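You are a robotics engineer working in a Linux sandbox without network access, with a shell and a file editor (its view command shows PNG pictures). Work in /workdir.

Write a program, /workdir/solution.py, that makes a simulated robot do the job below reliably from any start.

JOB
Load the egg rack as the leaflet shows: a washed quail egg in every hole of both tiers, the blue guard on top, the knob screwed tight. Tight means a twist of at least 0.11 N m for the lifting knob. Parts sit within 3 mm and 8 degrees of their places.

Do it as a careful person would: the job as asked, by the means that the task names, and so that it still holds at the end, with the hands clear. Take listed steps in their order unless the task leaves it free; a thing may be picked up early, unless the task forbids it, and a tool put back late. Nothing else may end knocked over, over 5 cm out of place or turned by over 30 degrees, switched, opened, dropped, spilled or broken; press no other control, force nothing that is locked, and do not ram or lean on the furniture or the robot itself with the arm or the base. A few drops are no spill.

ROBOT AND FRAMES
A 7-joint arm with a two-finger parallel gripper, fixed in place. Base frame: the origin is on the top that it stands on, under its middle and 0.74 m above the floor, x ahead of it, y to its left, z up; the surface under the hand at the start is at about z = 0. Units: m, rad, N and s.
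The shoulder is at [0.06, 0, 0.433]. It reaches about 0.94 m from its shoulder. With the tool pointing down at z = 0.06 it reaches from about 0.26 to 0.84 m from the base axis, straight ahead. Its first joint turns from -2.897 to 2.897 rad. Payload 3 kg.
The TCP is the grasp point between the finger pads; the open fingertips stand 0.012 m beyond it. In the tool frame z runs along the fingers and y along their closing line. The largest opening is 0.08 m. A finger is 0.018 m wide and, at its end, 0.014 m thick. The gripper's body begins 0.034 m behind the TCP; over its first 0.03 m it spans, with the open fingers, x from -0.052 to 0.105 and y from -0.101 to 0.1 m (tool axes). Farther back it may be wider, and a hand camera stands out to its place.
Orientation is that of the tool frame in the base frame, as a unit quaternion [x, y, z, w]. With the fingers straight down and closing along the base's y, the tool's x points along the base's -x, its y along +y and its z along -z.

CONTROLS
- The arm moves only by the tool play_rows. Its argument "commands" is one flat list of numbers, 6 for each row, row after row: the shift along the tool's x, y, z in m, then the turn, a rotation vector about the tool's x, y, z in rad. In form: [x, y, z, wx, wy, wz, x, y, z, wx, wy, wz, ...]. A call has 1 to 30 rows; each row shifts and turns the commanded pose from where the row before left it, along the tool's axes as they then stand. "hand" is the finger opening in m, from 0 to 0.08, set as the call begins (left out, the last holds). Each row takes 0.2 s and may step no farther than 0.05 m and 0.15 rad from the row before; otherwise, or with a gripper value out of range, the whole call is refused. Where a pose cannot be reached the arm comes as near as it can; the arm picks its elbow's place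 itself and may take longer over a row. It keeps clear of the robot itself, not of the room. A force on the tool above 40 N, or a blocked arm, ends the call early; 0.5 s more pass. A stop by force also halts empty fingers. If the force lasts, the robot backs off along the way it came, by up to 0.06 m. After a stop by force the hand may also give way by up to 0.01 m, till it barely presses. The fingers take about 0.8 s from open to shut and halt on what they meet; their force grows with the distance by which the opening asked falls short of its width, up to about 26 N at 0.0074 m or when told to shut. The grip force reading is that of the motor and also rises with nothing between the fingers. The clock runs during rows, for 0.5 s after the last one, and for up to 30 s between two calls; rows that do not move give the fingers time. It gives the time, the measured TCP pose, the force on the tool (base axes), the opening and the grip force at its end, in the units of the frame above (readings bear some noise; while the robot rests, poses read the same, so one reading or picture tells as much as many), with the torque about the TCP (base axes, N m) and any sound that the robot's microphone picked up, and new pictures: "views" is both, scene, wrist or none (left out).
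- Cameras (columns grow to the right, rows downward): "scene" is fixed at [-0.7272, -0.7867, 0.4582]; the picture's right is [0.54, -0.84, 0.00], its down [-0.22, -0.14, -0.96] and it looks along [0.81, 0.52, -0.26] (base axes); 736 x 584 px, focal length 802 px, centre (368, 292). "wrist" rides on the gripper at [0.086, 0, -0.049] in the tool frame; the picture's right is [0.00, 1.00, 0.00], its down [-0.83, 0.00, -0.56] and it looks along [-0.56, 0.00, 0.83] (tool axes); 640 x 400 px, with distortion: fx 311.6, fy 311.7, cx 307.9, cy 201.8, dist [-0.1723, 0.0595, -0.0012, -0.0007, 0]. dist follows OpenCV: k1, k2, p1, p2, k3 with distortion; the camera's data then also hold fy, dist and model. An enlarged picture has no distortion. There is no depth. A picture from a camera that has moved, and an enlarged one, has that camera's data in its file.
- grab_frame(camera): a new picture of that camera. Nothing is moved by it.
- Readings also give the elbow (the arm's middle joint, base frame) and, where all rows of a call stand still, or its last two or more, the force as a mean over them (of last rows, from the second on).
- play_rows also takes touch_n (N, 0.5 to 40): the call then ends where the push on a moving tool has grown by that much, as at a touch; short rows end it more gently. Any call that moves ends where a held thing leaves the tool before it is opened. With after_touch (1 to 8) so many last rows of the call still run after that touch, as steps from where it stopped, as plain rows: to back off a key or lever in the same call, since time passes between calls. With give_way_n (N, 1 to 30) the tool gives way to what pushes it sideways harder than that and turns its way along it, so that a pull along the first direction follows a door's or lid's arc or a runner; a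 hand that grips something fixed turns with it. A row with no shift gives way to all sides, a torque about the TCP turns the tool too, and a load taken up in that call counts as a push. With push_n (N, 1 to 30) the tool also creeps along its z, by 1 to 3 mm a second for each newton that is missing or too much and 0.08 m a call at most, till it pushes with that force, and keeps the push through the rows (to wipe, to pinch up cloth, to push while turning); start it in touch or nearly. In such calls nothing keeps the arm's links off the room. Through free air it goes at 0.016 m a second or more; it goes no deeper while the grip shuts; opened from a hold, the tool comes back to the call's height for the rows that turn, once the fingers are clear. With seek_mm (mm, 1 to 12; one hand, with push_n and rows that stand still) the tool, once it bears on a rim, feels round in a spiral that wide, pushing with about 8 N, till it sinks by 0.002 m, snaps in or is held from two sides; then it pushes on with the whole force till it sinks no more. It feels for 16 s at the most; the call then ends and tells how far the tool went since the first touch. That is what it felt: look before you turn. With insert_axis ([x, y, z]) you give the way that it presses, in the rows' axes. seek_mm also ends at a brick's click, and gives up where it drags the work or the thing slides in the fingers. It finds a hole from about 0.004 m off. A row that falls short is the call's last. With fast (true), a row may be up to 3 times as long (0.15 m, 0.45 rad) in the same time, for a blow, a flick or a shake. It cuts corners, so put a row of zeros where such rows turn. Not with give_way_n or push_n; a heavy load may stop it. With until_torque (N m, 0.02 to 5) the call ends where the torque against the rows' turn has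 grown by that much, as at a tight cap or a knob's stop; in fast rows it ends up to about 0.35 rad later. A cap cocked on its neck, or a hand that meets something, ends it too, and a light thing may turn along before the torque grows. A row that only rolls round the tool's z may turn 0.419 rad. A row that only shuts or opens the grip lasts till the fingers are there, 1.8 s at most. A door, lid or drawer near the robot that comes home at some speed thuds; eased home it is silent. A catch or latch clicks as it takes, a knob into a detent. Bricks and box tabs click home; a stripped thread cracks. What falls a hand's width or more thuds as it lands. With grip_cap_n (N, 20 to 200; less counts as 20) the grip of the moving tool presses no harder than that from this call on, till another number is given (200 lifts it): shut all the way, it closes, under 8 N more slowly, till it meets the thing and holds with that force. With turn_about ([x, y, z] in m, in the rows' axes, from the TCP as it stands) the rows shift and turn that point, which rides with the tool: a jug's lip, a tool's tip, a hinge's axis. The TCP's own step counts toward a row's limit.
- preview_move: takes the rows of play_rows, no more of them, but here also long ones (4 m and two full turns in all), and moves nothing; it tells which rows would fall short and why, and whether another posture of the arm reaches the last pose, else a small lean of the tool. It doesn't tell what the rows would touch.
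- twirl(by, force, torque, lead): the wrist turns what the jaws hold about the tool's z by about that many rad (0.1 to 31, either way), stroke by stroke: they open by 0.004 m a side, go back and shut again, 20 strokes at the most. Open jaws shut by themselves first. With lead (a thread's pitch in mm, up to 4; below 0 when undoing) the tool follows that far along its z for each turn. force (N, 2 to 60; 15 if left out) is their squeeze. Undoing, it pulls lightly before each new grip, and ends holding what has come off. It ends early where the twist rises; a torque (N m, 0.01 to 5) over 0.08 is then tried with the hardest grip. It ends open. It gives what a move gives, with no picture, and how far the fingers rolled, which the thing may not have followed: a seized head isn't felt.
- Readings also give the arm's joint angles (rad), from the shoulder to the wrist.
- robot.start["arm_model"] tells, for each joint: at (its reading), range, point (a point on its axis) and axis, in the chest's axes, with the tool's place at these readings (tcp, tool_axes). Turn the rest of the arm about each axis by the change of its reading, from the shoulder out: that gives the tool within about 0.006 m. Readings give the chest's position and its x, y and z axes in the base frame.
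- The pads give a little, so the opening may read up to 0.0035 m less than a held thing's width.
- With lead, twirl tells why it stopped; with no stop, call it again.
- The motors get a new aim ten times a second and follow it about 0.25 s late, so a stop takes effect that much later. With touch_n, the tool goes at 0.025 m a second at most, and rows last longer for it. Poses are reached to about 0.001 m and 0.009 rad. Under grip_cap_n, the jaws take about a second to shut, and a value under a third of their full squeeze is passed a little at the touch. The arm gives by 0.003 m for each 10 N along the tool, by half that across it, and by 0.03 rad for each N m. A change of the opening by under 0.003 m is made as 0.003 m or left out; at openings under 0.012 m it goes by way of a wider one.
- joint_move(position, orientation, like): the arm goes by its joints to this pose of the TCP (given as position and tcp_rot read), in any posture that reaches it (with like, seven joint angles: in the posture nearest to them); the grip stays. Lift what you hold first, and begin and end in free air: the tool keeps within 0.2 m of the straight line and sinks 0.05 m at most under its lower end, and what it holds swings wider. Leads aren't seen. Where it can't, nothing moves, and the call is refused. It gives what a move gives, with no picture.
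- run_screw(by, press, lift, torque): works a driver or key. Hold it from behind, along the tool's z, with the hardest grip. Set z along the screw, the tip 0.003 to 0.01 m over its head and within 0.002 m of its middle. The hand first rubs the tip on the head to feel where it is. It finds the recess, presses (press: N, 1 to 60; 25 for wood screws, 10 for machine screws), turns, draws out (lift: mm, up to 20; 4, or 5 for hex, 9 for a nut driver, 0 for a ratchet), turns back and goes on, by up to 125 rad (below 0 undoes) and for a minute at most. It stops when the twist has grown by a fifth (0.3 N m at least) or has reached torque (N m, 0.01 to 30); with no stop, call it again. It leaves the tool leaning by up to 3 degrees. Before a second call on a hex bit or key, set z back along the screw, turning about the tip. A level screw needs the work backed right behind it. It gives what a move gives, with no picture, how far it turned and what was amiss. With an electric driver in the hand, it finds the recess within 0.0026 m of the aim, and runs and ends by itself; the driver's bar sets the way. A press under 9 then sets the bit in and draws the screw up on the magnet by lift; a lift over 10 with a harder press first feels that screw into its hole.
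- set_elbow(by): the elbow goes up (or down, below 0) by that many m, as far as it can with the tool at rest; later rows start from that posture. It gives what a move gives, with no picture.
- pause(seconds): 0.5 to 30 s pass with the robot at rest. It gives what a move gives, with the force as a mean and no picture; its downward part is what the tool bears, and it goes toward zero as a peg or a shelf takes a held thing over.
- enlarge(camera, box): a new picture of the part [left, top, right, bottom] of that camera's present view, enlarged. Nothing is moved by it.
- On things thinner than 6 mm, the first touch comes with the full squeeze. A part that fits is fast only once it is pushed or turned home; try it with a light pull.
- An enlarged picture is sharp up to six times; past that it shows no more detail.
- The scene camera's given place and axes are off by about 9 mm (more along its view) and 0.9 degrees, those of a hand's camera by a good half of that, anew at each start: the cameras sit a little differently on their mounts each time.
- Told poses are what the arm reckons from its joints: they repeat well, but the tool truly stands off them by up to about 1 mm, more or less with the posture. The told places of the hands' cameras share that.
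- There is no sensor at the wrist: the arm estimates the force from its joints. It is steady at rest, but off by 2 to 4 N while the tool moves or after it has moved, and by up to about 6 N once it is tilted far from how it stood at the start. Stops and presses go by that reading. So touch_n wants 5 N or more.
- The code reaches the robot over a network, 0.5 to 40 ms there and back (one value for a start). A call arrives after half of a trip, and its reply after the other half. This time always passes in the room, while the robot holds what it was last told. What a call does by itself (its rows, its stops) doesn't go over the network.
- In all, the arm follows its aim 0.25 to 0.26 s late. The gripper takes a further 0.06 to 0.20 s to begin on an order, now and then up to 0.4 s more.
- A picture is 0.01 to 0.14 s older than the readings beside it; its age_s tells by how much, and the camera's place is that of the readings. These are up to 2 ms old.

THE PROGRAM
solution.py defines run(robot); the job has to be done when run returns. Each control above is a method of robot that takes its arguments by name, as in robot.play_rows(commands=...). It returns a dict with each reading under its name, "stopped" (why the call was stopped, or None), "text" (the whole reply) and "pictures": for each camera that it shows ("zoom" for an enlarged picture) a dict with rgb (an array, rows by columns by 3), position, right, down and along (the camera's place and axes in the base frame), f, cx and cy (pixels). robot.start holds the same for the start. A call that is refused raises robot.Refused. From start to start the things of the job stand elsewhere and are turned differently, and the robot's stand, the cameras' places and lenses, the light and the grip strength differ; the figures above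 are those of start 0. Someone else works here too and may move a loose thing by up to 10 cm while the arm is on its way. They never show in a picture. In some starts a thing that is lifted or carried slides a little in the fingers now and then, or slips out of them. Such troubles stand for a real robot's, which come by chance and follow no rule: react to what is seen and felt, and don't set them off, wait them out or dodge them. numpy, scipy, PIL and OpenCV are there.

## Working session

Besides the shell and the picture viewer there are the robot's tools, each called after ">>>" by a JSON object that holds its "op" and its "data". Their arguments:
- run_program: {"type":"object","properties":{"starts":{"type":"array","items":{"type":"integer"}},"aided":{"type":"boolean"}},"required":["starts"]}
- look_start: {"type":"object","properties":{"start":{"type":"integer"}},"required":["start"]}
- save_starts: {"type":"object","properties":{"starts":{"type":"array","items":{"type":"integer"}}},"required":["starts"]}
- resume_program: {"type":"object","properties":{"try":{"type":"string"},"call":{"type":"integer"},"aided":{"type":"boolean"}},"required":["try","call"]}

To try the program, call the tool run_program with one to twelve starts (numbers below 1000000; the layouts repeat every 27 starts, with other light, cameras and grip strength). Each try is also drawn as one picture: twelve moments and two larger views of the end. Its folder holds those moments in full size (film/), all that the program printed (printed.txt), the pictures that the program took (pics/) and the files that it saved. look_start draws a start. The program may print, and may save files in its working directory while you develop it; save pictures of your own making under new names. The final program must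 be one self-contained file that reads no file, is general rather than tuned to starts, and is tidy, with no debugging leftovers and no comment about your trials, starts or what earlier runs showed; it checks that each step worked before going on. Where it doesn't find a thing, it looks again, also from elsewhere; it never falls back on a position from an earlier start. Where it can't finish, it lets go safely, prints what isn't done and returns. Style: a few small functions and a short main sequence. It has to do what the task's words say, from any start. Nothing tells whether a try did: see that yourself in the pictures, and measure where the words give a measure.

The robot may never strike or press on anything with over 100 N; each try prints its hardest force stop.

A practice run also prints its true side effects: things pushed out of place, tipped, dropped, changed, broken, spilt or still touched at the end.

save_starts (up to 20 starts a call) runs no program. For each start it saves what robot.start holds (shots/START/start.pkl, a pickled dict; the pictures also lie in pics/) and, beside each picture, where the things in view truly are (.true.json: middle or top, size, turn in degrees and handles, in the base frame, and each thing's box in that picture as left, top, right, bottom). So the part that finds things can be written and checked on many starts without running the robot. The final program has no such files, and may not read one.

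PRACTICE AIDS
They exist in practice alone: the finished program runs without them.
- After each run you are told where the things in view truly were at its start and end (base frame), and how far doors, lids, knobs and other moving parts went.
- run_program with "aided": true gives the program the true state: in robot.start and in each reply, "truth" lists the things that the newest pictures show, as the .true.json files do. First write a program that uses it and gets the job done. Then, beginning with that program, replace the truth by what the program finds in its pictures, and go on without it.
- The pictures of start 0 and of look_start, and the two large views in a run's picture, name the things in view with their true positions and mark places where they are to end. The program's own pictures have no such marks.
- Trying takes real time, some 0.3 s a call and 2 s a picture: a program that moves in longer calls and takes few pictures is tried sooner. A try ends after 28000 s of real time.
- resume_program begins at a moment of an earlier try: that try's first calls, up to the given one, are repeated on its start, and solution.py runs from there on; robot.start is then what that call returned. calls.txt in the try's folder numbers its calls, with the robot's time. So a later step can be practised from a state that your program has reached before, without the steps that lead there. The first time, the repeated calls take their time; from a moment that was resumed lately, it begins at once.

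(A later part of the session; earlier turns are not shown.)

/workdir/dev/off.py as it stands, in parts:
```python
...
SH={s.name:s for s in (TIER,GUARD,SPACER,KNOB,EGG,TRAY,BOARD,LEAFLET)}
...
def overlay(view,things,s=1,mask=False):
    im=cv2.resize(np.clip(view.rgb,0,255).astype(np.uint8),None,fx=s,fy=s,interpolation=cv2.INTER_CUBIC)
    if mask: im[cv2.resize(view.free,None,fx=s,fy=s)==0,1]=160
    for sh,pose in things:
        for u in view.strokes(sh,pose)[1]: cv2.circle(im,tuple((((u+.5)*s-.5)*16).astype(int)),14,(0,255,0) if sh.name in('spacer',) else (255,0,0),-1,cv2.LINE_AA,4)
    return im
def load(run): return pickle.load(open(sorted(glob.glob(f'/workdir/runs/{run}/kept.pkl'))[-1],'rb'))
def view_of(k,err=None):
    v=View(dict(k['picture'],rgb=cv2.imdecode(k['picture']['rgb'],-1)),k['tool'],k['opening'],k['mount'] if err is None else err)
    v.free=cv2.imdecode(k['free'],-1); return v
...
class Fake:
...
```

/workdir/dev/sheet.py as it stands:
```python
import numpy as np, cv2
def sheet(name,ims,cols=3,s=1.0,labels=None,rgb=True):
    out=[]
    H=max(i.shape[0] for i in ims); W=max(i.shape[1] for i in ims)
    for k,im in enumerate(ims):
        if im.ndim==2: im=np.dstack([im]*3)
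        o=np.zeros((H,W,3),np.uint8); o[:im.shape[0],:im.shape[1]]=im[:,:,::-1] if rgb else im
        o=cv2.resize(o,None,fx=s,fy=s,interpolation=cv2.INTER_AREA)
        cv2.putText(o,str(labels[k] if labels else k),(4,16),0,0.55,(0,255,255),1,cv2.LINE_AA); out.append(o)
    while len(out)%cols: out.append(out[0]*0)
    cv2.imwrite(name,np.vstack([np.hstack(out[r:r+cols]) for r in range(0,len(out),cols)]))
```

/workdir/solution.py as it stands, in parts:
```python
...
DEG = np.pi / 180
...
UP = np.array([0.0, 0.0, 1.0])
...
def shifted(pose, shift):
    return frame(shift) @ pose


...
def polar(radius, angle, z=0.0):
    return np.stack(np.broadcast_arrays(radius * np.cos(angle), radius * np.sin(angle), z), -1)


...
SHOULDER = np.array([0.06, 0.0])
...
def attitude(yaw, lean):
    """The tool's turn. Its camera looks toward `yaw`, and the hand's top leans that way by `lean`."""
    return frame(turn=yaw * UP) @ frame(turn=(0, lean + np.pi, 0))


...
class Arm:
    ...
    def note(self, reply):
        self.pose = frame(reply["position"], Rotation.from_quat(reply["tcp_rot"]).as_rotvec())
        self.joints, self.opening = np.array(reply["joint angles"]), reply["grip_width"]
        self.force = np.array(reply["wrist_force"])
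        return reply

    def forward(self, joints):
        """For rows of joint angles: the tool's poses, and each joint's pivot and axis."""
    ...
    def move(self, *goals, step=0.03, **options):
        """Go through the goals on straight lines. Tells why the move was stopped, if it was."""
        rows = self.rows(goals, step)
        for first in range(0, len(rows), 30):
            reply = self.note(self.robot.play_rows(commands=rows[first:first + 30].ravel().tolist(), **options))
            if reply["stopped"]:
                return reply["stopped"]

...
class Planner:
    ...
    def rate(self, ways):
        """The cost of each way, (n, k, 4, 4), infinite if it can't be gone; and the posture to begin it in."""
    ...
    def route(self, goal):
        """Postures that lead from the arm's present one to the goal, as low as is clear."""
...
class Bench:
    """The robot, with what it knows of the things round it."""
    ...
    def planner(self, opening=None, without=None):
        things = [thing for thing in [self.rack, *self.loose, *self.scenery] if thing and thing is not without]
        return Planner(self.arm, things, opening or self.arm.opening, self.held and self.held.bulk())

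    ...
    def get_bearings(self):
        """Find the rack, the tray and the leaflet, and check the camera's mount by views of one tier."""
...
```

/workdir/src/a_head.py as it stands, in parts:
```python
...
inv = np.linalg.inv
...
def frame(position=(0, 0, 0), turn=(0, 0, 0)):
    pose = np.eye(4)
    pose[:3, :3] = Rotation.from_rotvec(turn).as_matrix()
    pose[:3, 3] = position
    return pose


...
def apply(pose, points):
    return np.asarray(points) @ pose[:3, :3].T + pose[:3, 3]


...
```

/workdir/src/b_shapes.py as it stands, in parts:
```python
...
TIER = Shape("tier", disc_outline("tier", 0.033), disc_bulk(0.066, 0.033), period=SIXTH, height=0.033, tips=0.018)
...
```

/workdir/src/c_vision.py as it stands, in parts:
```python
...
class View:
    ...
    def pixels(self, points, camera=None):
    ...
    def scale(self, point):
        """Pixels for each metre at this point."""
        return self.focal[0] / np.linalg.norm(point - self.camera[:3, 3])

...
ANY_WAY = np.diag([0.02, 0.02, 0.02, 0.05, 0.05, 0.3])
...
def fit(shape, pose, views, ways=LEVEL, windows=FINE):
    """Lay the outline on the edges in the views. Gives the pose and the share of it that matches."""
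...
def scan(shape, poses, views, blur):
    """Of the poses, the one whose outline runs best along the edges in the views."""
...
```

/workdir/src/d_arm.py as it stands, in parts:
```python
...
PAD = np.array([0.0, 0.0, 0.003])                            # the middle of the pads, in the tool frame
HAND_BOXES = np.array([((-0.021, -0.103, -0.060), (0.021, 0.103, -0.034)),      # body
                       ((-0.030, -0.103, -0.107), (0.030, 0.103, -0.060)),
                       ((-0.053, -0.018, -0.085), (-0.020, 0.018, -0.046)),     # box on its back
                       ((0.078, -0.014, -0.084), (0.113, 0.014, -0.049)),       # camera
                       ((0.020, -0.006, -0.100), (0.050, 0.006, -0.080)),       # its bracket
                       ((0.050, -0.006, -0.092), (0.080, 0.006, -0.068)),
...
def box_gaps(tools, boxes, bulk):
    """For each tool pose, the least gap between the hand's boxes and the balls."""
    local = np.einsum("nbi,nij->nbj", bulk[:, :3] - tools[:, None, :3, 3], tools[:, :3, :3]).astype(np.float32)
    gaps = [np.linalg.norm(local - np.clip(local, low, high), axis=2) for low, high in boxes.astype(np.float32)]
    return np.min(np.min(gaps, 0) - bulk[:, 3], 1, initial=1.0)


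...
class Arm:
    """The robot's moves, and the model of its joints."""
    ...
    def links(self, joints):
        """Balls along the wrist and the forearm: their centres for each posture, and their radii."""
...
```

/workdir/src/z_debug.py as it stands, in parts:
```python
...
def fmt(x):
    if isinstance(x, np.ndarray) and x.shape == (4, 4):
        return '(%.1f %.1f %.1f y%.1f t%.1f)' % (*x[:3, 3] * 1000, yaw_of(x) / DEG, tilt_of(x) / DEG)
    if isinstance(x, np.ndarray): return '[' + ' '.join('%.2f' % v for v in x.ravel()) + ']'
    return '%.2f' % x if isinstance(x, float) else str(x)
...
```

```bash
cd /workdir && grep -h -B2 -A1 -E "REFUSED|POSTURE" runs/01*/log.txt runs/009*/log.txt | cut -c1-200 | uniq | head -70; python3 - <<'E'
import pickle,numpy as np
s=pickle.load(open('/workdir/runs/011_start0/kept.pkl','rb'))['start']
for k,v in s['arm_model'].items(): print(k,v)
E
```

```text
147 held egg shift [0.16 0.00 0.21] turn [-0.00 0.00 -0.00] match 0.78 width 25.30 pic 29
147 place 1.73 [-1.02 0.38 1.10 2.90 -2.64 0.25 -1.20]
152 REFUSED joint_move it found no way there; nothing moved
154 REFUSED joint_move it found no way there; nothing moved
154 TROUBLE the arm was stopped: it found no way there; nothing moved
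--
165   lowered [0.07 0.60 0.24] [-2.00 0.30 0.90] False
168 grasp egg 2.36 2.10 (266.3 428.2 13.0 y0.0 t0.0) yaw 140.00 lean 20.00 [1.30 0.52 -0.07 2.28 -0.59 0.54 -0.67]
171 POSTURE [1.26 0.00 0.01 2.44 -0.42 0.88 -0.87] [0.65 0.00 0.62 2.44 -0.42 0.88 -0.87]
174   search egg 0.25 (266.6 427.5 13.0 y0.0 t0.0)
--
367 held egg shift [-0.02 -0.00 -0.02] turn [-0.00 0.00 -0.00] match 0.82 width 25.30 pic 66
367 place 1.13 [0.45 0.17 -0.13 2.80 -2.43 0.01 -0.57]
369 REFUSED joint_move it found no way there; nothing moved
371 REFUSED joint_move it found no way there; nothing moved
373 REFUSED joint_move it found no way there; nothing moved
375 REFUSED joint_move it found no way there; nothing moved
375 TROUBLE the arm was stopped: it found no way there; nothing moved
--
505 held knob shift [-0.04 -0.00 -0.04] turn [0.00 -0.00 -0.00] match 0.79 width 33.10 pic 87
505 place 0.75 [-1.30 0.40 1.40 2.91 -1.22 0.43 -3.09]
508 REFUSED joint_move it found no way there; nothing moved
509 REFUSED joint_move it found no way there; nothing moved
511 REFUSED joint_move it found no way there; nothing moved
511 TROUBLE the arm was stopped: it found no way there; nothing moved
514 place 0.72 [-1.30 0.40 1.40 2.91 -1.22 0.43 -3.09]
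515 REFUSED joint_move it found no way there; nothing moved
516 REFUSED joint_move it found no way there; nothing moved
518 REFUSED joint_move it found no way there; nothing moved
519 REFUSED joint_move it found no way there; nothing moved
519 TROUBLE the arm was stopped: it found no way there; nothing moved
522 place 0.72 [-1.30 0.40 1.40 2.91 -1.22 0.43 -3.09]
523 REFUSED joint_move it found no way there; nothing moved
524 REFUSED joint_move it found no way there; nothing moved
525 REFUSED joint_move it found no way there; nothing moved
526 REFUSED joint_move it found no way there; nothing moved
526 TROUBLE the arm was stopped: it found no way there; nothing moved
--
193 held egg shift [-0.01 -0.00 -0.02] turn [-0.00 0.00 0.00] match 0.67 width 25.40 pic 37
193 place 0.82 [-0.57 0.29 -0.01 2.53 -0.04 0.85 -0.02]
198 POSTURE [-0.57 0.02 -0.00 2.54 -0.03 1.12 -0.03] [-0.31 0.01 -0.26 2.54 -0.03 1.12 -0.03]
201   search rack 0.72 (338.4 -141.9 0.0 y34.6 t0.0)
--
453 held guard shift [-0.98 -0.07 -0.04] turn [0.01 0.03 -0.01] match 0.96 width 20.00 pic 81
453 place 0.84 [-1.97 0.34 1.19 2.87 -1.14 0.35 -3.39]
456 POSTURE [-2.60 1.08 2.33 2.63 -0.70 1.46 -3.54] [-2.30 1.40 2.22 2.58 -0.92 1.75 -3.32]
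458 REFUSED joint_move it found no way there; nothing moved
460 REFUSED joint_move it found no way there; nothing moved
462 REFUSED joint_move it found no way there; nothing moved
462 TROUBLE the arm was stopped: it found no way there; nothing moved
465 place 0.79 [-1.97 0.34 1.19 2.87 -1.14 0.35 -3.39]
466 REFUSED joint_move it found no way there; nothing moved
467 REFUSED joint_move it found no way there; nothing moved
468 REFUSED joint_move it found no way there; nothing moved
470 REFUSED joint_move it found no way there; nothing moved
470 TROUBLE the arm was stopped: it found no way there; nothing moved
473 place 0.79 [-1.97 0.34 1.19 2.87 -1.14 0.35 -3.39]
474 REFUSED joint_move it found no way there; nothing moved
475 REFUSED joint_move it found no way there; nothing moved
476 REFUSED joint_move it found no way there; nothing moved
477 REFUSED joint_move it found no way there; nothing moved
477 TROUBLE the arm was stopped: it found no way there; nothing moved
--
 47 stock egg (318.6 427.7 13.0 y0.0 t0.0) pic 11,12
 47 stock egg (214.6 427.7 13.0 y0.0 t0.0) pic 11,12
 48 POSTURE [0.30 -0.02 0.03 2.91 0.27 0.37 0.49] [0.56 -0.02 -0.22 2.91 0.26 0.37 0.50]
 56 Traceback (most recent call last):
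--
335 held egg shift [0.27 -0.94 0.46] turn [-0.00 0.00 0.00] match 0.59 width 25.20 pic 61
335 place 1.11 [1.05 0.16 -0.33 2.84 2.59 0.03 0.77]
at [0.48154, 0.02723, 0.0, 2.3438, -0.0007, 0.77109, 0.48206]
range [[-2.86234, 2.86234], [-1.72788, 1.72788], [-2.86234, 2.86234], [0.10472, 3.03687], [-2.86234, 2.86234], [-0.57596, 3.12414], [-3.64774, 2.07694]]
point [[0.06, 0.0, 0.0], [0.06, 0.0, 0.0], [0.0676, 0.004, 0.3159], [0.1407, 0.0422, 0.3137], [0.4302, 0.1935, 0.0956], [0.4302, 0.1935, 0.0956], [0.5082, 0.2342, -0.0115]]
axis [[0.0, 0.0, 1.0], [-0.4631, 0.8863, 0.0], [0.0242, 0.0126, 0.9996], [-0.4632, 0.8863, 0.0], [0.6173, 0.3226, -0.7176], [-0.4636, 0.8861, -0.0004], [-0.0003, -0.0007, -1.0]]
slides [False, False, False, False, False, False, False]
tcp [0.5081, 0.2341, -0.1115]
tool_axes [[-1.0, 0.0, 0.0003], [0.0, 1.0, -0.0007], [-0.0003, -0.0007, -1.0]]
```

```bash
cd /workdir && ls shots | tr '\n' ' '; ls shots/0 shots/0/pics; python3 - <<'E'
import json,glob
for t in json.load(open(glob.glob('/workdir/shots/0/pics/*scene.true.json')[0])): print(t)
E
ls dev
```

```text
0 1 10 11 12 13 14 15 16 17 18 19 2 20 21 22 23 24 25 26 27 28 3 4 5 54 6 7 8 9 shots/0:
pics
start.pkl

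shots/0/pics:
000_scene.json
000_scene.png
000_scene.true.json
000_wrist.json
000_wrist.png
000_wrist.true.json
time_s
things
e1.py
e2.py
e3.py
h14.npy
hand.py
kin.py
lg.sh
lib0.py
meas.py
meas2.py
off.py
pics.py
sheet.py
sum.py
tilt.py
```

```bash
cd /workdir && cat > dev/exp_self.py <<'E'
def run(robot):
    bench = Bench(robot); arm = bench.arm
    arm.move(shifted(arm.pose, (0.42 - arm.pose[2, 3]) * UP))
    bench.get_bearings()
    rng = np.random.default_rng(int(abs(robot.start['position'][1]) * 1e4)); DATA = []
    az0 = np.arctan2(*(bench.scenery[1].pose[:2, 3] - SHOULDER)[::-1])
    def attempt(j):
        goal = arm.forward(j[None])[0][0]; before = arm.joints
        try:
            r = arm.note(robot.joint_move(position=goal[:3, 3].tolist(), orientation=Rotation.from_matrix(goal[:3, :3]).as_quat().tolist(), like=j.tolist()))
            DATA.append((before, j, arm.joints, r['stopped'])); return True
        except robot.Refused as e:
            DATA.append((before, j, None, str(e))); return False
    n = 0
    while len(DATA) < 420:
        p = polar(rng.uniform(0.22, 0.34), np.clip(az0, -0.5, 0.5) + rng.uniform(-0.1, 0.1), rng.uniform(0.15, 0.2)) + np.r_[SHOULDER, 0]
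        T = shifted(attitude(rng.uniform(-np.pi, np.pi), rng.choice([0, 0, 10, 20, 30, 45]) * DEG), p)
        c, post = bench.planner().rate([[T]])
        if not np.isfinite(c[0]): continue
        try: route = bench.planner().route(post[0])
        except Trouble: continue
        ok = True
        for j in route:
            a = arm.joints; k = int(abs(j - a)[:6].max() / 1.2) + 1
            for s in range(1, k + 1):
                ok = ok and attempt(a + (j - a) * s / k)
    pickle.dump(DATA, open('data.pkl', 'wb'))
E
cat src/[a-f]_*.py dev/exp_self.py src/z_debug.py > solution.py
cat > /tmp/t.py <<'E'
exec(open('/workdir/dev/off.py').read())
for r in sorted(glob.glob('/workdir/runs/011*')):
    K=load(r.split('/')[-1])['kept']; last={}; print(r)
    for i,k in enumerate(K):
        for t in k['truth'] or []:
            c=np.array(t.get('centre',t.get('top',[0,0,0])))
            if t['name'] in last and np.linalg.norm(c-last[t['name']][1])>0.004 and c[2]<last[t['name']][1][2]+0.003 and last[t['name']][1][2]<0.07 and 'egg ' not in t['name'][-7:]: print('   ',t['name'],last[t['name']],i,k['call'],c)
            last[t['name']]=(i,c)
E
python3 /tmp/t.py | head -40
```

```text
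/workdir/runs/011_start0
    washed quail egg (0, array([0.49, 0.19, 0.03])) 0 4 [0.45 0.15 0.03]
    washed quail egg (0, array([0.45, 0.15, 0.03])) 0 4 [0.42 0.11 0.03]
    washed quail egg (0, array([0.42, 0.11, 0.03])) 0 4 [0.38 0.08 0.03]
    washed quail egg (0, array([0.38, 0.08, 0.03])) 0 4 [0.53 0.15 0.03]
    washed quail egg (0, array([0.53, 0.15, 0.03])) 0 4 [0.49 0.11 0.03]
    egg tier (0, array([ 0.15, -0.18,  0.03])) 0 4 [ 0.03 -0.29  0.03]
    washed quail egg (0, array([0.49, 0.11, 0.03])) 0 4 [0.45 0.08 0.03]
    washed quail egg (0, array([0.45, 0.08, 0.03])) 0 4 [0.42 0.04 0.03]
    washed quail egg (0, array([0.42, 0.04, 0.03])) 0 4 [0.56 0.11 0.03]
    washed quail egg (0, array([0.56, 0.11, 0.03])) 0 4 [0.53 0.08 0.03]
    washed quail egg (0, array([0.53, 0.08, 0.03])) 0 4 [0.49 0.04 0.03]
    washed quail egg (0, array([0.49, 0.04, 0.03])) 0 4 [0.45 0.   0.03]
    egg tier (0, array([ 0.03, -0.29,  0.03])) 1 7 [ 0.15 -0.18  0.03]
    washed quail egg (0, array([0.45, 0.  , 0.03])) 1 7 [0.49 0.19 0.03]
    washed quail egg (1, array([0.49, 0.19, 0.03])) 1 7 [0.45 0.15 0.03]
    washed quail egg (1, array([0.45, 0.15, 0.03])) 1 7 [0.42 0.11 0.03]
    washed quail egg (1, array([0.42, 0.11, 0.03])) 1 7 [0.38 0.08 0.03]
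    washed quail egg (1, array([0.38, 0.08, 0.03])) 1 7 [0.53 0.15 0.03]
    washed quail egg (1, array([0.53, 0.15, 0.03])) 1 7 [0.49 0.11 0.03]
    egg tier (1, array([ 0.15, -0.18,  0.03])) 1 7 [ 0.03 -0.29  0.03]
    washed quail egg (1, array([0.49, 0.11, 0.03])) 1 7 [0.45 0.08 0.03]
    washed quail egg (1, array([0.45, 0.08, 0.03])) 1 7 [0.42 0.04 0.03]
    washed quail egg (1, array([0.42, 0.04, 0.03])) 1 7 [0.56 0.11 0.03]
    washed quail egg (1, array([0.56, 0.11, 0.03])) 1 7 [0.53 0.08 0.03]
    washed quail egg (1, array([0.53, 0.08, 0.03])) 1 7 [0.49 0.04 0.03]
    washed quail egg (1, array([0.49, 0.04, 0.03])) 1 7 [0.45 0.   0.03]
    egg tier (1, array([ 0.03, -0.29,  0.03])) 2 10 [ 0.15 -0.18  0.03]
    washed quail egg (1, array([0.45, 0.  , 0.03])) 2 10 [0.49 0.19 0.03]
    washed quail egg (2, array([0.49, 0.19, 0.03])) 2 10 [0.45 0.15 0.03]
    washed quail egg (2, array([0.45, 0.15, 0.03])) 2 10 [0.42 0.11 0.03]
    washed quail egg (2, array([0.42, 0.11, 0.03])) 2 10 [0.38 0.08 0.03]
    washed quail egg (2, array([0.38, 0.08, 0.03])) 2 10 [0.53 0.15 0.03]
    washed quail egg (2, array([0.53, 0.15, 0.03])) 2 10 [0.49 0.11 0.03]
    egg tier (2, array([ 0.15, -0.18,  0.03])) 2 10 [ 0.03 -0.29  0.03]
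    washed quail egg (2, array([0.49, 0.11, 0.03])) 2 10 [0.45 0.08 0.03]
    washed quail egg (2, array([0.45, 0.08, 0.03])) 2 10 [0.42 0.04 0.03]
    washed quail egg (2, array([0.42, 0.04, 0.03])) 2 10 [0.56 0.11 0.03]
    washed quail egg (2, array([0.56, 0.11, 0.03])) 2 10 [0.53 0.08 0.03]
    washed quail egg (2, array([0.53, 0.08, 0.03])) 2 10 [0.49 0.04 0.03]Traceback (most recent call last):
  File "/tmp/t.py", line 7, in <module>
    if t['name'] in last and np.linalg.norm(c-last[t['name']][1])>0.004 and c[2]<last[t['name']][1][2]+0.003 and last[t['name']][1][2]<0.07 and 'egg ' not in t['name'][-7:]: print('   ',t['name'],last[t['name']],i,k['call'],c)
                                                                                                                                                                              ~~~~~^^^^^^^^^^^^^^^^^^^^^^^^^^^^^^^^^^^^^^^^^^^^^^^
BrokenPipeError: [Errno 32] Broken pipe
```

>>> {"op": "run_program", "data": {"starts": [0,2], "aided": true}}

```text
start 0: the program ran to its end; ended at 948 s after 459 calls; force stops 0; side effects: none; picture: runs/012_start0/film.png
truly, at the start (base frame, m): egg rack foot middle [0.339, -0.101, 0.067], turned -126.0 degrees; egg tier middle [0.151, -0.176, 0.027], turned -137.0 degrees; washed quail egg middle [0.489, 0.186, 0.03], turned -135.0 degrees; washed quail egg middle [0.453, 0.15, 0.03], turned -45.0 degrees; washed quail egg middle [0.416, 0.113, 0.03], turned 45.0 degrees; washed quail egg middle [0.379, 0.076, 0.03], turned 135.0 degrees; washed quail egg middle [0.526, 0.15, 0.03], turned -135.0 degrees; washed quail egg middle [0.489, 0.113, 0.03], turned -45.0 degrees; egg tier middle [0.034, -0.286, 0.027], turned -137.0 degrees; washed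 quail egg middle [0.453, 0.076, 0.03], turned 45.0 degrees; washed quail egg middle [0.416, 0.04, 0.03], turned 135.0 degrees; washed quail egg middle [0.563, 0.113, 0.03], turned -135.0 degrees; washed quail egg middle [0.526, 0.076, 0.03], turned -45.0 degrees; washed quail egg middle [0.489, 0.04, 0.03], turned 45.0 degrees; washed quail egg middle [0.452, 0.003, 0.03], turned 135.0 degrees; orange spacer middle [0.188, -0.359, 0.018], turned 49.0 degrees
truly, at the end (base frame, m): egg rack foot middle [0.339, -0.101, 0.067], turned -126.0 degrees; egg tier middle [0.151, -0.176, 0.027], turned -137.0 degrees; washed quail egg middle [0.489, 0.186, 0.03], turned -135.0 degrees; washed quail egg middle [0.453, 0.15, 0.03], turned -45.0 degrees; washed quail egg middle [0.416, 0.113, 0.03], turned 45.0 degrees; washed quail egg middle [0.379, 0.076, 0.03], turned 135.0 degrees; washed quail egg middle [0.526, 0.15, 0.03], turned -135.0 degrees; washed quail egg middle [0.489, 0.113, 0.03], turned -45.0 degrees; egg tier middle [0.034, -0.286, 0.027], turned -137.0 degrees; washed quail egg middle [0.453, 0.076, 0.03], turned 45.0 degrees; washed quail egg middle [0.416, 0.04, 0.03], turned 135.0 degrees; washed quail egg middle [0.563, 0.113, 0.03], turned -135.0 degrees; washed quail egg middle [0.526, 0.076, 0.03], turned -45.0 degrees; washed quail egg middle [0.489, 0.04, 0.03], turned 45.0 degrees; washed quail egg middle [0.452, 0.003, 0.03], turned 135.0 degrees; orange spacer middle [0.188, -0.359, 0.018], turned 49.0 degrees
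mounted 0 real 292 s, cpu 24 s

start 2: the program ran to its end; ended at 869 s after 463 calls; force stops 0; side effects: none; picture: runs/012_start2/film.png
truly, at the start (base frame, m): egg rack foot middle [0.329, 0.126, 0.067], turned 177.0 degrees; egg tier middle [0.245, -0.043, 0.027], turned -90.0 degrees; washed quail egg middle [0.214, 0.428, 0.03], turned -90.0 degrees; washed quail egg middle [0.214, 0.376, 0.03], turned 0.0 degrees; washed quail egg middle [0.214, 0.324, 0.03], turned 90.0 degrees; washed quail egg middle [0.214, 0.272, 0.03], turned 180.0 degrees; washed quail egg middle [0.266, 0.428, 0.03], turned -90.0 degrees; washed quail egg middle [0.266, 0.376, 0.03], turned 0.0 degrees; egg tier middle [0.245, -0.203, 0.027], turned -90.0 degrees; washed quail egg middle [0.266, 0.324, 0.03], turned 90.0 degrees; washed quail egg middle [0.266, 0.272, 0.03], turned 180.0 degrees; washed quail egg middle [0.318, 0.428, 0.03], turned -90.0 degrees; washed quail egg middle [0.318, 0.376, 0.03], turned 0.0 degrees; washed quail egg middle [0.318, 0.324, 0.03], turned 90.0 degrees; washed quail egg middle [0.318, 0.272, 0.03], turned 180.0 degrees; orange spacer middle [0.412, -0.16, 0.018], turned -165.0 degrees
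truly, at the end (base frame, m): egg rack foot middle [0.329, 0.126, 0.067], turned 177.0 degrees; egg tier middle [0.245, -0.043, 0.027], turned -90.0 degrees; washed quail egg middle [0.214, 0.428, 0.03], turned -90.0 degrees; washed quail egg middle [0.214, 0.376, 0.03], turned 0.0 degrees; washed quail egg middle [0.214, 0.324, 0.03], turned 90.0 degrees; washed quail egg middle [0.214, 0.272, 0.03], turned 180.0 degrees; washed quail egg middle [0.266, 0.428, 0.03], turned -90.0 degrees; washed quail egg middle [0.266, 0.376, 0.03], turned 0.0 degrees; egg tier middle [0.245, -0.203, 0.027], turned -90.0 degrees; washed quail egg middle [0.266, 0.324, 0.03], turned 90.0 degrees; washed quail egg middle [0.266, 0.272, 0.03], turned 180.0 degrees; washed quail egg middle [0.318, 0.428, 0.03], turned -90.0 degrees; washed quail egg middle [0.318, 0.376, 0.03], turned 0.0 degrees; washed quail egg middle [0.318, 0.324, 0.03], turned 90.0 degrees; washed quail egg middle [0.318, 0.272, 0.03], turned 180.0 degrees; orange spacer middle [0.412, -0.16, 0.018], turned -165.0 degrees
mounted 0 real 282 s, cpu 27 s
```

```bash
cd /workdir && cat > /tmp/t.py <<'E'
exec(open('/workdir/dev/off.py').read())
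rows=[]
for r in ('012_start0','012_start2'):
    st=load(r)['start']; arm=Arm(Fake(st)); D=pickle.load(open(f'runs/{r}/data.pkl','rb'))
    print(r,len(D),sum(d[2] is None for d in D),set(d[3] for d in D))
    for a,j,got,msg in D:
        J=np.linspace(a,j,8)
        T,piv,ax=arm.forward(J); c,rad=arm.links(J)
        sh=piv[:,1]; 
        house=np.stack([sh+s*0.065*ax[:,1] for s in(-1,0,1)],1)
        g=np.linalg.norm(c[:,:4,None]-house[:,None],axis=3).min(2)
        tg=np.array([box_gaps(T[k:k+1],HAND_BOXES,np.c_[house[k],np.full(3,.06)])[0] for k in range(8)])
        rows.append((got is None,j,g[-1],g.min(0),tg[-1],tg.min(),got))
for r in rows:
    if r[0]: print('REF',r[1],r[2]*1000,int(r[4]*1000),int(r[5]*1000))
acc=[r for r in rows if not r[0]]
print('acc min',np.min([r[2] for r in acc],0)*1000, np.percentile([r[2] for r in acc],3,axis=0)*1000,min(r[4] for r in acc))
J=np.array([r[6] for r in acc]); print(J.min(0),J.max(0))
print('differs',sum(abs(r[6]-r[1]).max()>0.1 for r in acc))
for r in acc:
    if abs(r[6]-r[1]).max()>0.15: print('dif',r[1],r[6])
E
python3 /tmp/t.py | head -90
```

```text
012_start0 420 5 {None, 'it found no way there; nothing moved'}
012_start2 420 11 {None, 'it found no way there; nothing moved', "the arm was blocked (arm near the robot's body); the commanded pose is now the measured one"}
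REF [-1.3   0.24  1.24  2.91 -2.69  0.19 -0.88] [233.73 194.27 186.18 168.2 ] 8 8
REF [-1.53  0.19  1.38  2.92 -1.22  0.1  -2.49] [282.96 187.94 128.   106.61] 106 106
REF [-1.26  0.33  1.13  2.92 -2.67  0.26 -1.02] [240.1  193.41 187.   169.39] 12 12
REF [-1.55  0.29  1.37  2.92 -1.29  0.16 -2.71] [280.38 188.36 126.63 105.04] 93 93
REF [-1.52  0.45  1.34  2.86 -1.22  0.47 -3.4 ] [297.72 207.81 146.44 124.1 ] 111 111
REF [-1.2   0.09  1.25  2.88 -1.26  0.17 -1.16] [292.12 202.55 139.77 117.74] 104 104
REF [-1.27  0.39  1.25  2.95 -2.58  0.11 -1.69] [219.02 182.94 169.36 151.82] -14 -14
REF [ 2.54  0.18 -1.79  2.9   2.66  0.04  0.95] [223.76 194.97 240.22 222.95] 11 11
REF [-1.07  0.06  1.19  2.88 -1.63  0.06 -1.03] [274.33 206.8  143.56 121.44] 70 70
REF [-1.03  0.32  1.17  2.89 -1.56  0.14 -1.84] [275.65 201.37 137.4  115.54] 91 7
REF [-1.13  0.03  1.18  2.91 -2.42 -0.18 -1.75] [202.84 197.73 172.59 153.79] -3 -3
REF [ 2.33  0.34 -1.25  2.89  2.59  0.02  1.68] [221.33 200.53 239.8  222.2 ] -7 -7
REF [-1.38  0.77  1.39  2.91 -1.51  0.76 -3.59] [278.99 190.76 126.79 104.76] 103 97
REF [ 1.66 -0.31 -1.45  2.98 -1.02  0.37 -3.39] [272.94 168.04 123.34 103.76] 91 91
REF [ 1.54 -0.89 -1.6   2.96 -1.45  0.89 -3.55] [263.26 174.28 112.35  90.5 ] 79 75
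REF [-1.69  0.88  0.91  2.91 -2.51 -0.03 -2.69] [218.58 206.92 191.82 173.62] 4 4
acc min [203.63 163.66 149.54 128.81] [237.47 199.17 166.02 148.52] 0.003776187598705294
[-2.19 -0.62 -1.62  2.35 -2.72 -0.57 -3.64] [2.52 1.46 2.32 3.01 2.75 1.8  2.05]
differs 134
dif [ 0.45  0.03 -0.05  2.94  0.74  0.4  -0.75] [ 0.12  0.03  0.28  2.94  0.72  0.39 -0.74]
dif [ 0.46 -0.02 -0.09  2.89 -0.88  0.66 -0.43] [ 0.31 -0.03  0.06  2.89 -0.87  0.66 -0.43]
dif [-0.   -0.07  0.05  2.91  0.4   0.79  0.22] [ 0.16 -0.07 -0.11  2.91  0.39  0.79  0.24]
dif [ 1.99  0.78 -0.7   2.81  2.17 -0.23 -3.18] [ 1.96  0.75 -0.65  2.85  2.01 -0.25 -2.99]
dif [ 0.38 -0.05 -0.08  2.87 -0.82  0.7  -0.46] [ 0.52 -0.05 -0.24  2.88 -0.83  0.7  -0.46]
dif [-0.32  0.02  0.14  2.83 -0.39  0.55 -0.77] [-0.48  0.02  0.29  2.84 -0.4   0.55 -0.76]
dif [ 0.35  0.04 -0.27  2.9  -0.41  0.46 -0.51] [ 0.05  0.04  0.02  2.9  -0.44  0.47 -0.49]
dif [-0.15 -0.06  0.1   2.94  1.32  0.83  0.35] [ 0.02 -0.06 -0.07  2.95  1.32  0.81  0.35]
dif [-0.9   0.48  0.72  2.71 -1.09 -0.19 -1.59] [-0.92  0.47  0.76  2.74 -0.94 -0.2  -1.73]
dif [ 0.2  -0.02  0.02  2.89  0.19  0.78  0.1 ] [-0.02 -0.02  0.24  2.9   0.2   0.78  0.1 ]
dif [ 0.43 -0.01 -0.03  2.9  -0.56  0.69 -0.11] [ 0.26 -0.01  0.14  2.9  -0.55  0.69 -0.12]
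dif [ 0.67 -0.01 -0.12  2.89 -1.37  0.8  -0.37] [ 0.32 -0.01  0.22  2.89 -1.38  0.8  -0.38]
dif [ 0.18  0.04  0.1   2.87  0.71  0.08 -0.02] [0.03 0.04 0.25 2.88 0.67 0.07 0.01]
dif [0.29 0.06 0.13 2.77 0.65 0.65 0.31] [0.11 0.07 0.3  2.77 0.64 0.64 0.32]
dif [ 0.27 -0.03 -0.13  2.92 -1.15  0.38 -0.73] [ 0.02 -0.04  0.12  2.92 -1.12  0.37 -0.75]
dif [ 0.09 -0.04  0.32  2.92  1.81  0.06  0.3 ] [ 0.36 -0.04  0.05  2.92  1.8   0.05  0.32]
dif [-0.6  -0.1   0.97  2.98  0.38  0.24 -3.28] [-0.47 -0.09  0.81  2.98  0.29  0.23 -3.22]
dif [ 0.28 -0.03 -0.05  2.86 -0.44  0.61 -0.39] [ 0.09 -0.03  0.14  2.86 -0.42  0.61 -0.4 ]
dif [-0.5   0.2   0.76  2.91 -0.35 -0.23 -2.12] [-0.4   0.19  0.61  2.89 -0.58 -0.23 -1.94]
dif [-0.72  0.23  1.17  2.95  0.72 -0.34 -2.86] [-0.68  0.19  1.09  2.98  0.56 -0.32 -2.73]
dif [ 0.31 -0.02 -0.08  2.98 -0.62  0.29 -0.61] [ 0.02 -0.02  0.22  2.98 -0.6   0.29 -0.63]
dif [ 0.15  0.04 -0.08  2.78 -2.56  0.22 -0.35] [-0.07  0.04  0.14  2.78 -2.54  0.23 -0.39]
dif [ 0.31  0.05  0.02  2.84 -1.85  0.54 -0.32] [ 0.07  0.04  0.26  2.84 -1.85  0.55 -0.33]
dif [ 0.54  0.03 -0.    2.92 -0.    0.19  0.95] [ 0.38  0.03  0.16  2.92 -0.03  0.19  0.97]
dif [0.53 0.04 0.01 2.89 0.27 0.9  0.04] [0.33 0.04 0.21 2.89 0.26 0.9  0.04]
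dif [ 0.82 -0.03 -0.29  2.8   1.25  0.15  0.03] [ 1.11 -0.04 -0.58  2.81  1.23  0.14  0.05]
dif [ 0.42 -0.06  0.1   2.85  0.41  0.86  0.07] [ 0.58 -0.07 -0.07  2.85  0.4   0.85  0.08]
dif [0.17 0.01 0.14 2.81 1.19 0.86 0.44] [ 0.47  0.01 -0.16  2.81  1.2   0.86  0.44]
dif [ 0.47 -0.03  0.05  2.81  0.29  0.83 -0.  ] [ 0.26 -0.03  0.26  2.81  0.3   0.83 -0.01]
dif [ 0.56  0.    0.    2.91 -0.    0.23 -3.11] [ 0.71  0.   -0.15  2.91 -0.02  0.23 -3.1 ]
dif [ 0.84 -0.02 -0.13  2.92 -1.2   0.57 -0.46] [ 0.43 -0.02  0.28  2.92 -1.2   0.56 -0.46]
dif [0.14 0.02 0.1  2.78 0.96 0.94 0.39] [-0.22  0.03  0.46  2.78  0.95  0.93  0.4 ]
dif [ 0.5  -0.04 -0.07  2.92 -0.49  0.36 -0.77] [ 0.26 -0.04  0.18  2.92 -0.46  0.36 -0.79]
dif [-0.99  0.21  1.14  2.91 -2.11  0.06 -1.46] [-1.76  0.38  1.76  2.89 -2.33 -0.1  -1.84]
dif [-0.18  0.04  0.49  2.93 -1.88  0.24 -1.06] [-1.7   0.36  1.71  2.89 -2.3  -0.1  -1.83]
dif [ 0.63 -0.12 -0.17  2.95 -1.64  0.43 -0.66] [-1.66  0.36  1.67  2.89 -2.29 -0.09 -1.81]
dif [-0.51  0.22  0.75  2.88 -2.07  0.17 -1.1 ] [-1.65  0.35  1.67  2.89 -2.28 -0.09 -1.81]
dif [ 0.65  0.07 -0.16  2.87 -1.86  0.42 -0.38] [-1.64  0.35  1.66  2.89 -2.27 -0.08 -1.8 ]
dif [0.53 0.04 0.07 2.85 0.23 0.48 0.47] [0.37 0.04 0.23 2.85 0.21 0.48 0.48]
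dif [-0.21  0.01  0.44  2.79 -0.39  0.48 -0.25] [ 0.2   0.01  0.04  2.79 -0.39  0.48 -0.25]
dif [ 0.14 -0.    0.24  2.88 -0.85  0.45 -0.27] [-0.13 -0.01  0.51  2.88 -0.85  0.45 -0.27]
dif [ 0.48 -0.06  0.01  2.87  0.05  0.68  0.04] [ 0.33 -0.06  0.16  2.87  0.06  0.68  0.03]
dif [ 1.05 -0.01 -0.12  2.92 -1.19  0.85 -0.31] [ 0.71 -0.01  0.22  2.92 -1.19  0.85 -0.31]
dif [ 0.95 -0.   -0.59  2.74 -1.54 -0.11 -0.18] [ 1.13 -0.   -0.77  2.75 -1.52 -0.11 -0.21]
dif [ 0.72  0.01 -0.12  2.87 -1.13  0.58 -0.48] [ 0.46  0.01  0.14  2.87 -1.15  0.58 -0.47]
dif [ 0.36 -0.06  0.12  2.92  1.12  0.38  0.81] [ 0.5  -0.06 -0.03  2.92  1.1   0.37  0.82]
dif [ 0.63  0.03 -0.14  2.88 -0.62  0.32 -0.16] [ 0.47  0.04  0.02  2.88 -0.64  0.32 -0.14]
dif [ 0.84 -0.05 -0.44  2.98 -0.2   0.2  -0.76] [ 0.69 -0.05 -0.28  2.98 -0.17  0.2  -0.78]
dif [ 0.43  0.01 -0.    2.92  0.    0.22  0.19] [ 0.81  0.01 -0.38  2.92  0.03  0.22  0.17]
dif [ 0.49 -0.   -0.    2.96  0.    0.18  0.43] [ 0.66 -0.01 -0.17  2.96 -0.01  0.18  0.44]
dif [ 1.18 -0.02 -0.63  2.8   1.78  0.09  0.59] [ 0.89 -0.02 -0.34  2.8   1.77  0.09  0.59]
dif [-0.18  0.36  0.77  2.79  0.93 -0.24 -3.14] [-0.15  0.34  0.7   2.82  0.74 -0.23 -2.98]
dif [ 0.03  0.03  0.32  2.9  -0.27  0.29 -0.48] [ 0.24  0.03  0.12  2.9  -0.25  0.29 -0.49]
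dif [ 0.7   0.   -0.05  2.75 -0.54  0.82 -0.4 ] [ 0.46  0.    0.18  2.75 -0.54  0.83 -0.4 ]
dif [ 2.01  0.81 -0.57  2.72  2.17 -0.29 -3.14] [ 1.97  0.78 -0.52  2.75  2.04 -0.32 -2.99]
dif [ 2.57  0.35 -1.71  2.95  0.98  0.42  1.91] [ 2.52  0.49 -1.62  2.93  1.15  0.54  1.8 ]
dif [ 0.68  0.01 -0.12  2.88 -1.15  0.58 -0.47] [ 0.43  0.02  0.12  2.88 -1.15  0.58 -0.47]
dif [ 0.45 -0.08 -0.09  2.9  -2.45  0.25 -0.41] [ 0.3  -0.07  0.07  2.9  -2.46  0.24 -0.39]
dif [ 0.43  0.03 -0.25  2.81 -2.57 -0.18 -1.09] [ 0.19  0.04  0.01  2.8  -2.63 -0.18 -1.01]
dif [ 0.63 -0.02 -0.37  2.91 -1.53  0.07 -1.49] [ 0.33 -0.02 -0.06  2.92 -1.52  0.07 -1.5 ]
dif [ 0.92 -0.01 -0.16  2.79  0.4   0.64  0.37] [ 0.67 -0.    0.09  2.79  0.4   0.64  0.37]
dif [0.34 0.07 0.01 2.73 0.14 1.12 0.07] [0.19 0.07 0.16 2.73 0.13 1.12 0.08]
dif [ 0.44 -0.04  0.2   2.91 -0.38  0.63  0.02] [ 0.24 -0.04  0.41  2.91 -0.36  0.62  0.01]
dif [ 0.94  0.02 -0.11  2.85 -1.22  0.85 -0.37] [ 0.33  0.02  0.51  2.85 -1.22  0.86 -0.37]
dif [ 0.23 -0.01  0.08  2.8   0.85  0.69  0.54] [ 0.07 -0.    0.24  2.8   0.85  0.7   0.54]
dif [-0.03  0.02  0.55  2.62  0.85  0.58  0.15] [0.45 0.02 0.06 2.62 0.85 0.59 0.14]
dif [ 0.03  0.12  0.23  2.67 -2.7  -0.28 -1.42] [ 0.16  0.12  0.07  2.68 -2.62 -0.29 -1.51]
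```

```bash
cd /workdir && cat > /tmp/t.py <<'E'
exec(open('/workdir/dev/off.py').read())
for run,i in (('011_start0',19),('011_start0',20),('011_start0',22),('011_start6',19)):
    K=load(run)['kept']; k=K[i]; v=view_of(k); T=k['tool']; H=K[17]['marks'][0][1]; H=inv(K[17]['tool'])@H
    t0=time.time()
    c=frame(PAD)
    cands=[T@frame((x,0,z))@c@frame(turn=(0,r*DEG,0))@inv(c)@H for x in np.arange(-6,6.1,2)/1e3 for z in np.arange(-6,6.1,2)/1e3 for r in np.arange(-30,31,3)]
    p=scan(TIER,cands,[v],0.0006)
    p,m=fit(TIER,p,[v],ANY_WAY)
    d=inv(c)@inv(T)@p@inv(H)@c
    print(run,i,'shift',d[:3,3]*1e3,'turn',Rotation.from_matrix(d[:3,:3]).as_rotvec()/DEG,m,time.time()-t0,'down in tool',-T[2,:3])
    print([ (t['centre'],t['tilt'],t['yaw']) for t in k['truth'] if t['name']=='egg tier'],fmt(p))
E
python3 /tmp/t.py; grep -h -E "(sight|held) (spacer|knob)" runs/011*/log.txt runs/009*/log.txt | cut -c1-140;  grep -c . runs/011*/log.txt
```

```text
011_start0 19 shift [-3.57  0.01  3.4 ] turn [-0.14 -0.44 -0.12] 0.9652173913043478 0.6687107086181641 down in tool [-0.7   0.    0.71]
[([0.151, -0.176, 0.027], 0, -137.0), ([0.339, -0.101, 0.158], 1, -67.0)] (339.1 -101.4 141.2 y112.8 t0.6)
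011_start0 20 shift [  6.57 -10.76   0.25] turn [-6.24 -2.31 -9.08] 0.5 0.6146700382232666 down in tool [-0.71 -0.03  0.7 ]
[([0.151, -0.176, 0.027], 0, -137.0), ([0.339, -0.101, 0.129], 2, -66.0)] (334.8 -105.6 122.1 y116.8 t12.5)
011_start0 22 shift [ 2.45 -0.25 -0.58] turn [-0.39 30.19 -0.45] 0.5267175572519084 0.619189977645874 down in tool [-0.7  -0.03  0.71]
[([0.151, -0.176, 0.027], 0, -137.0), ([0.333, -0.1, 0.163], 40, -72.0)] (325.5 -99.1 154.4 y111.0 t30.2)
011_start6 19 shift [-7.77 -0.1   6.84] turn [ 0.51 -7.33 -0.04] 0.8796296296296297 0.6557745933532715 down in tool [-0.7   0.01  0.71]
[([0.383, 0.093, 0.154], 8, 30.0), ([0.282, -0.266, 0.027], 0, -90.0)] (382.8 95.1 137.2 y151.1 t7.7)
251 sight spacer (411.9 -160.3 10.0 y0.0 t0.0) match 0.39 moved 2.07 pic 45
267 sight spacer (411.7 -160.1 10.0 y0.0 t0.0) match 0.56 moved 2.08 pic 49
274 held spacer shift [0.12 0.00 0.16] turn [-0.00 0.00 0.00] match 0.71 width 22.00 pic 50
282 held spacer shift [-0.00 -0.00 -0.01] turn [-0.00 -0.00 0.00] match 0.74 width 22.00 pic 52
498 sight knob (385.3 -233.1 10.0 y0.0 t0.0) match 0.56 moved 5.79 pic 86
505 held knob shift [-0.04 -0.00 -0.04] turn [0.00 -0.00 -0.00] match 0.79 width 33.10 pic 87
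236 sight spacer (126.1 -406.0 10.0 y0.0 t0.0) match 0.42 moved 1.85 pic 44
252 sight spacer (126.3 -406.5 10.0 y0.0 t0.0) match 0.48 moved 1.66 pic 48
259 held spacer shift [-0.02 -0.00 -0.03] turn [0.00 -0.00 -0.00] match 0.62 width 21.90 pic 49
267 held spacer shift [0.01 0.00 0.02] turn [-0.00 -0.00 -0.00] match 0.64 width 21.90 pic 51
233 sight spacer (392.3 -170.0 10.0 y0.0 t0.0) match 0.45 moved 2.08 pic 44
240 held spacer shift [0.45 0.96 0.76] turn [-0.00 -0.00 0.00] match 0.61 width 21.60 pic 45
247 held spacer shift [-0.02 -1.64 -0.04] turn [0.00 -0.00 -0.00] match 0.67 width 21.60 pic 47
238 sight spacer (733.5 376.7 10.0 y0.0 t0.0) match 0.49 moved 1.32 pic 47
245 held spacer shift [0.36 1.27 0.54] turn [0.00 -0.00 0.00] match 0.60 width 21.40 pic 48
251 held spacer shift [-0.30 -2.46 -0.44] turn [0.00 0.00 0.00] match 0.50 width 21.40 pic 50
runs/011_start0/log.txt:93
runs/011_start1/log.txt:209
runs/011_start2/log.txt:302
runs/011_start5/log.txt:282
runs/011_start6/log.txt:83
runs/011_start7/log.txt:65
```

```bash
cd /workdir && cat > /tmp/t.py <<'E'
exec(open('/workdir/dev/off.py').read())
ims=[]
for run,i,name in (('011_start2',45,'spacer'),('011_start2',50,'spacer'),('011_start5',48,'spacer'),('011_start2',86,'knob'),('011_start2',87,'knob'),('011_start5',49,'spacer')):
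    k=load(run)['kept'][i]; v=view_of(k); p=[m for m in k['marks'] if m[0]==name][0][1]
    im=overlay(v,[(SH[name],p)],2); c=(v.pixels(apply(p,SH[name].height/2*UP))*2).astype(int); h=int(v.scale(p[:3,3])*2*(0.02 if name=='spacer' else 0.028))
    im=cv2.copyMakeBorder(im,h,h,h,h,0)[c[1]:c[1]+2*h,c[0]:c[0]+2*h]
    ims.append(cv2.resize((255*(im/255)**0.6).astype(np.uint8),(440,440),interpolation=cv2.INTER_AREA))
    print([t for t in k['truth'] if name in t['name']],fmt(p))
sheet('/workdir/v/a.png',ims,3,1,range(6))
E
python3 /tmp/t.py
```

```text
[{'name': 'orange spacer', 'centre': [0.412, -0.16, 0.018], 'size': [0.023, 0.022, 0.016], 'yaw': -165.0, 'tilt': 0, 'foot_top_z': [0.01, 0.026]}] (411.9 -160.3 10.0 y0.0 t0.0)
[{'name': 'orange spacer', 'centre': [0.412, -0.16, 0.098], 'size': [0.023, 0.022, 0.016], 'yaw': -165.0, 'tilt': 1, 'foot_top_z': [0.09, 0.107]}] (411.8 -160.1 90.4 y0.6 t0.8)
[{'name': 'orange spacer', 'centre': [0.126, -0.406, 0.018], 'size': [0.023, 0.022, 0.016], 'yaw': -138.0, 'tilt': 0, 'foot_top_z': [0.01, 0.026]}] (126.3 -406.5 10.0 y0.0 t0.0)
[] (385.3 -233.1 10.0 y0.0 t0.0)
[] (385.8 -233.7 88.6 y-0.5 t0.5)
[{'name': 'orange spacer', 'centre': [0.126, -0.407, 0.099], 'size': [0.023, 0.022, 0.016], 'yaw': -138.0, 'tilt': 0, 'foot_top_z': [0.091, 0.107]}] (126.6 -406.8 90.8 y0.0 t0.0)
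```

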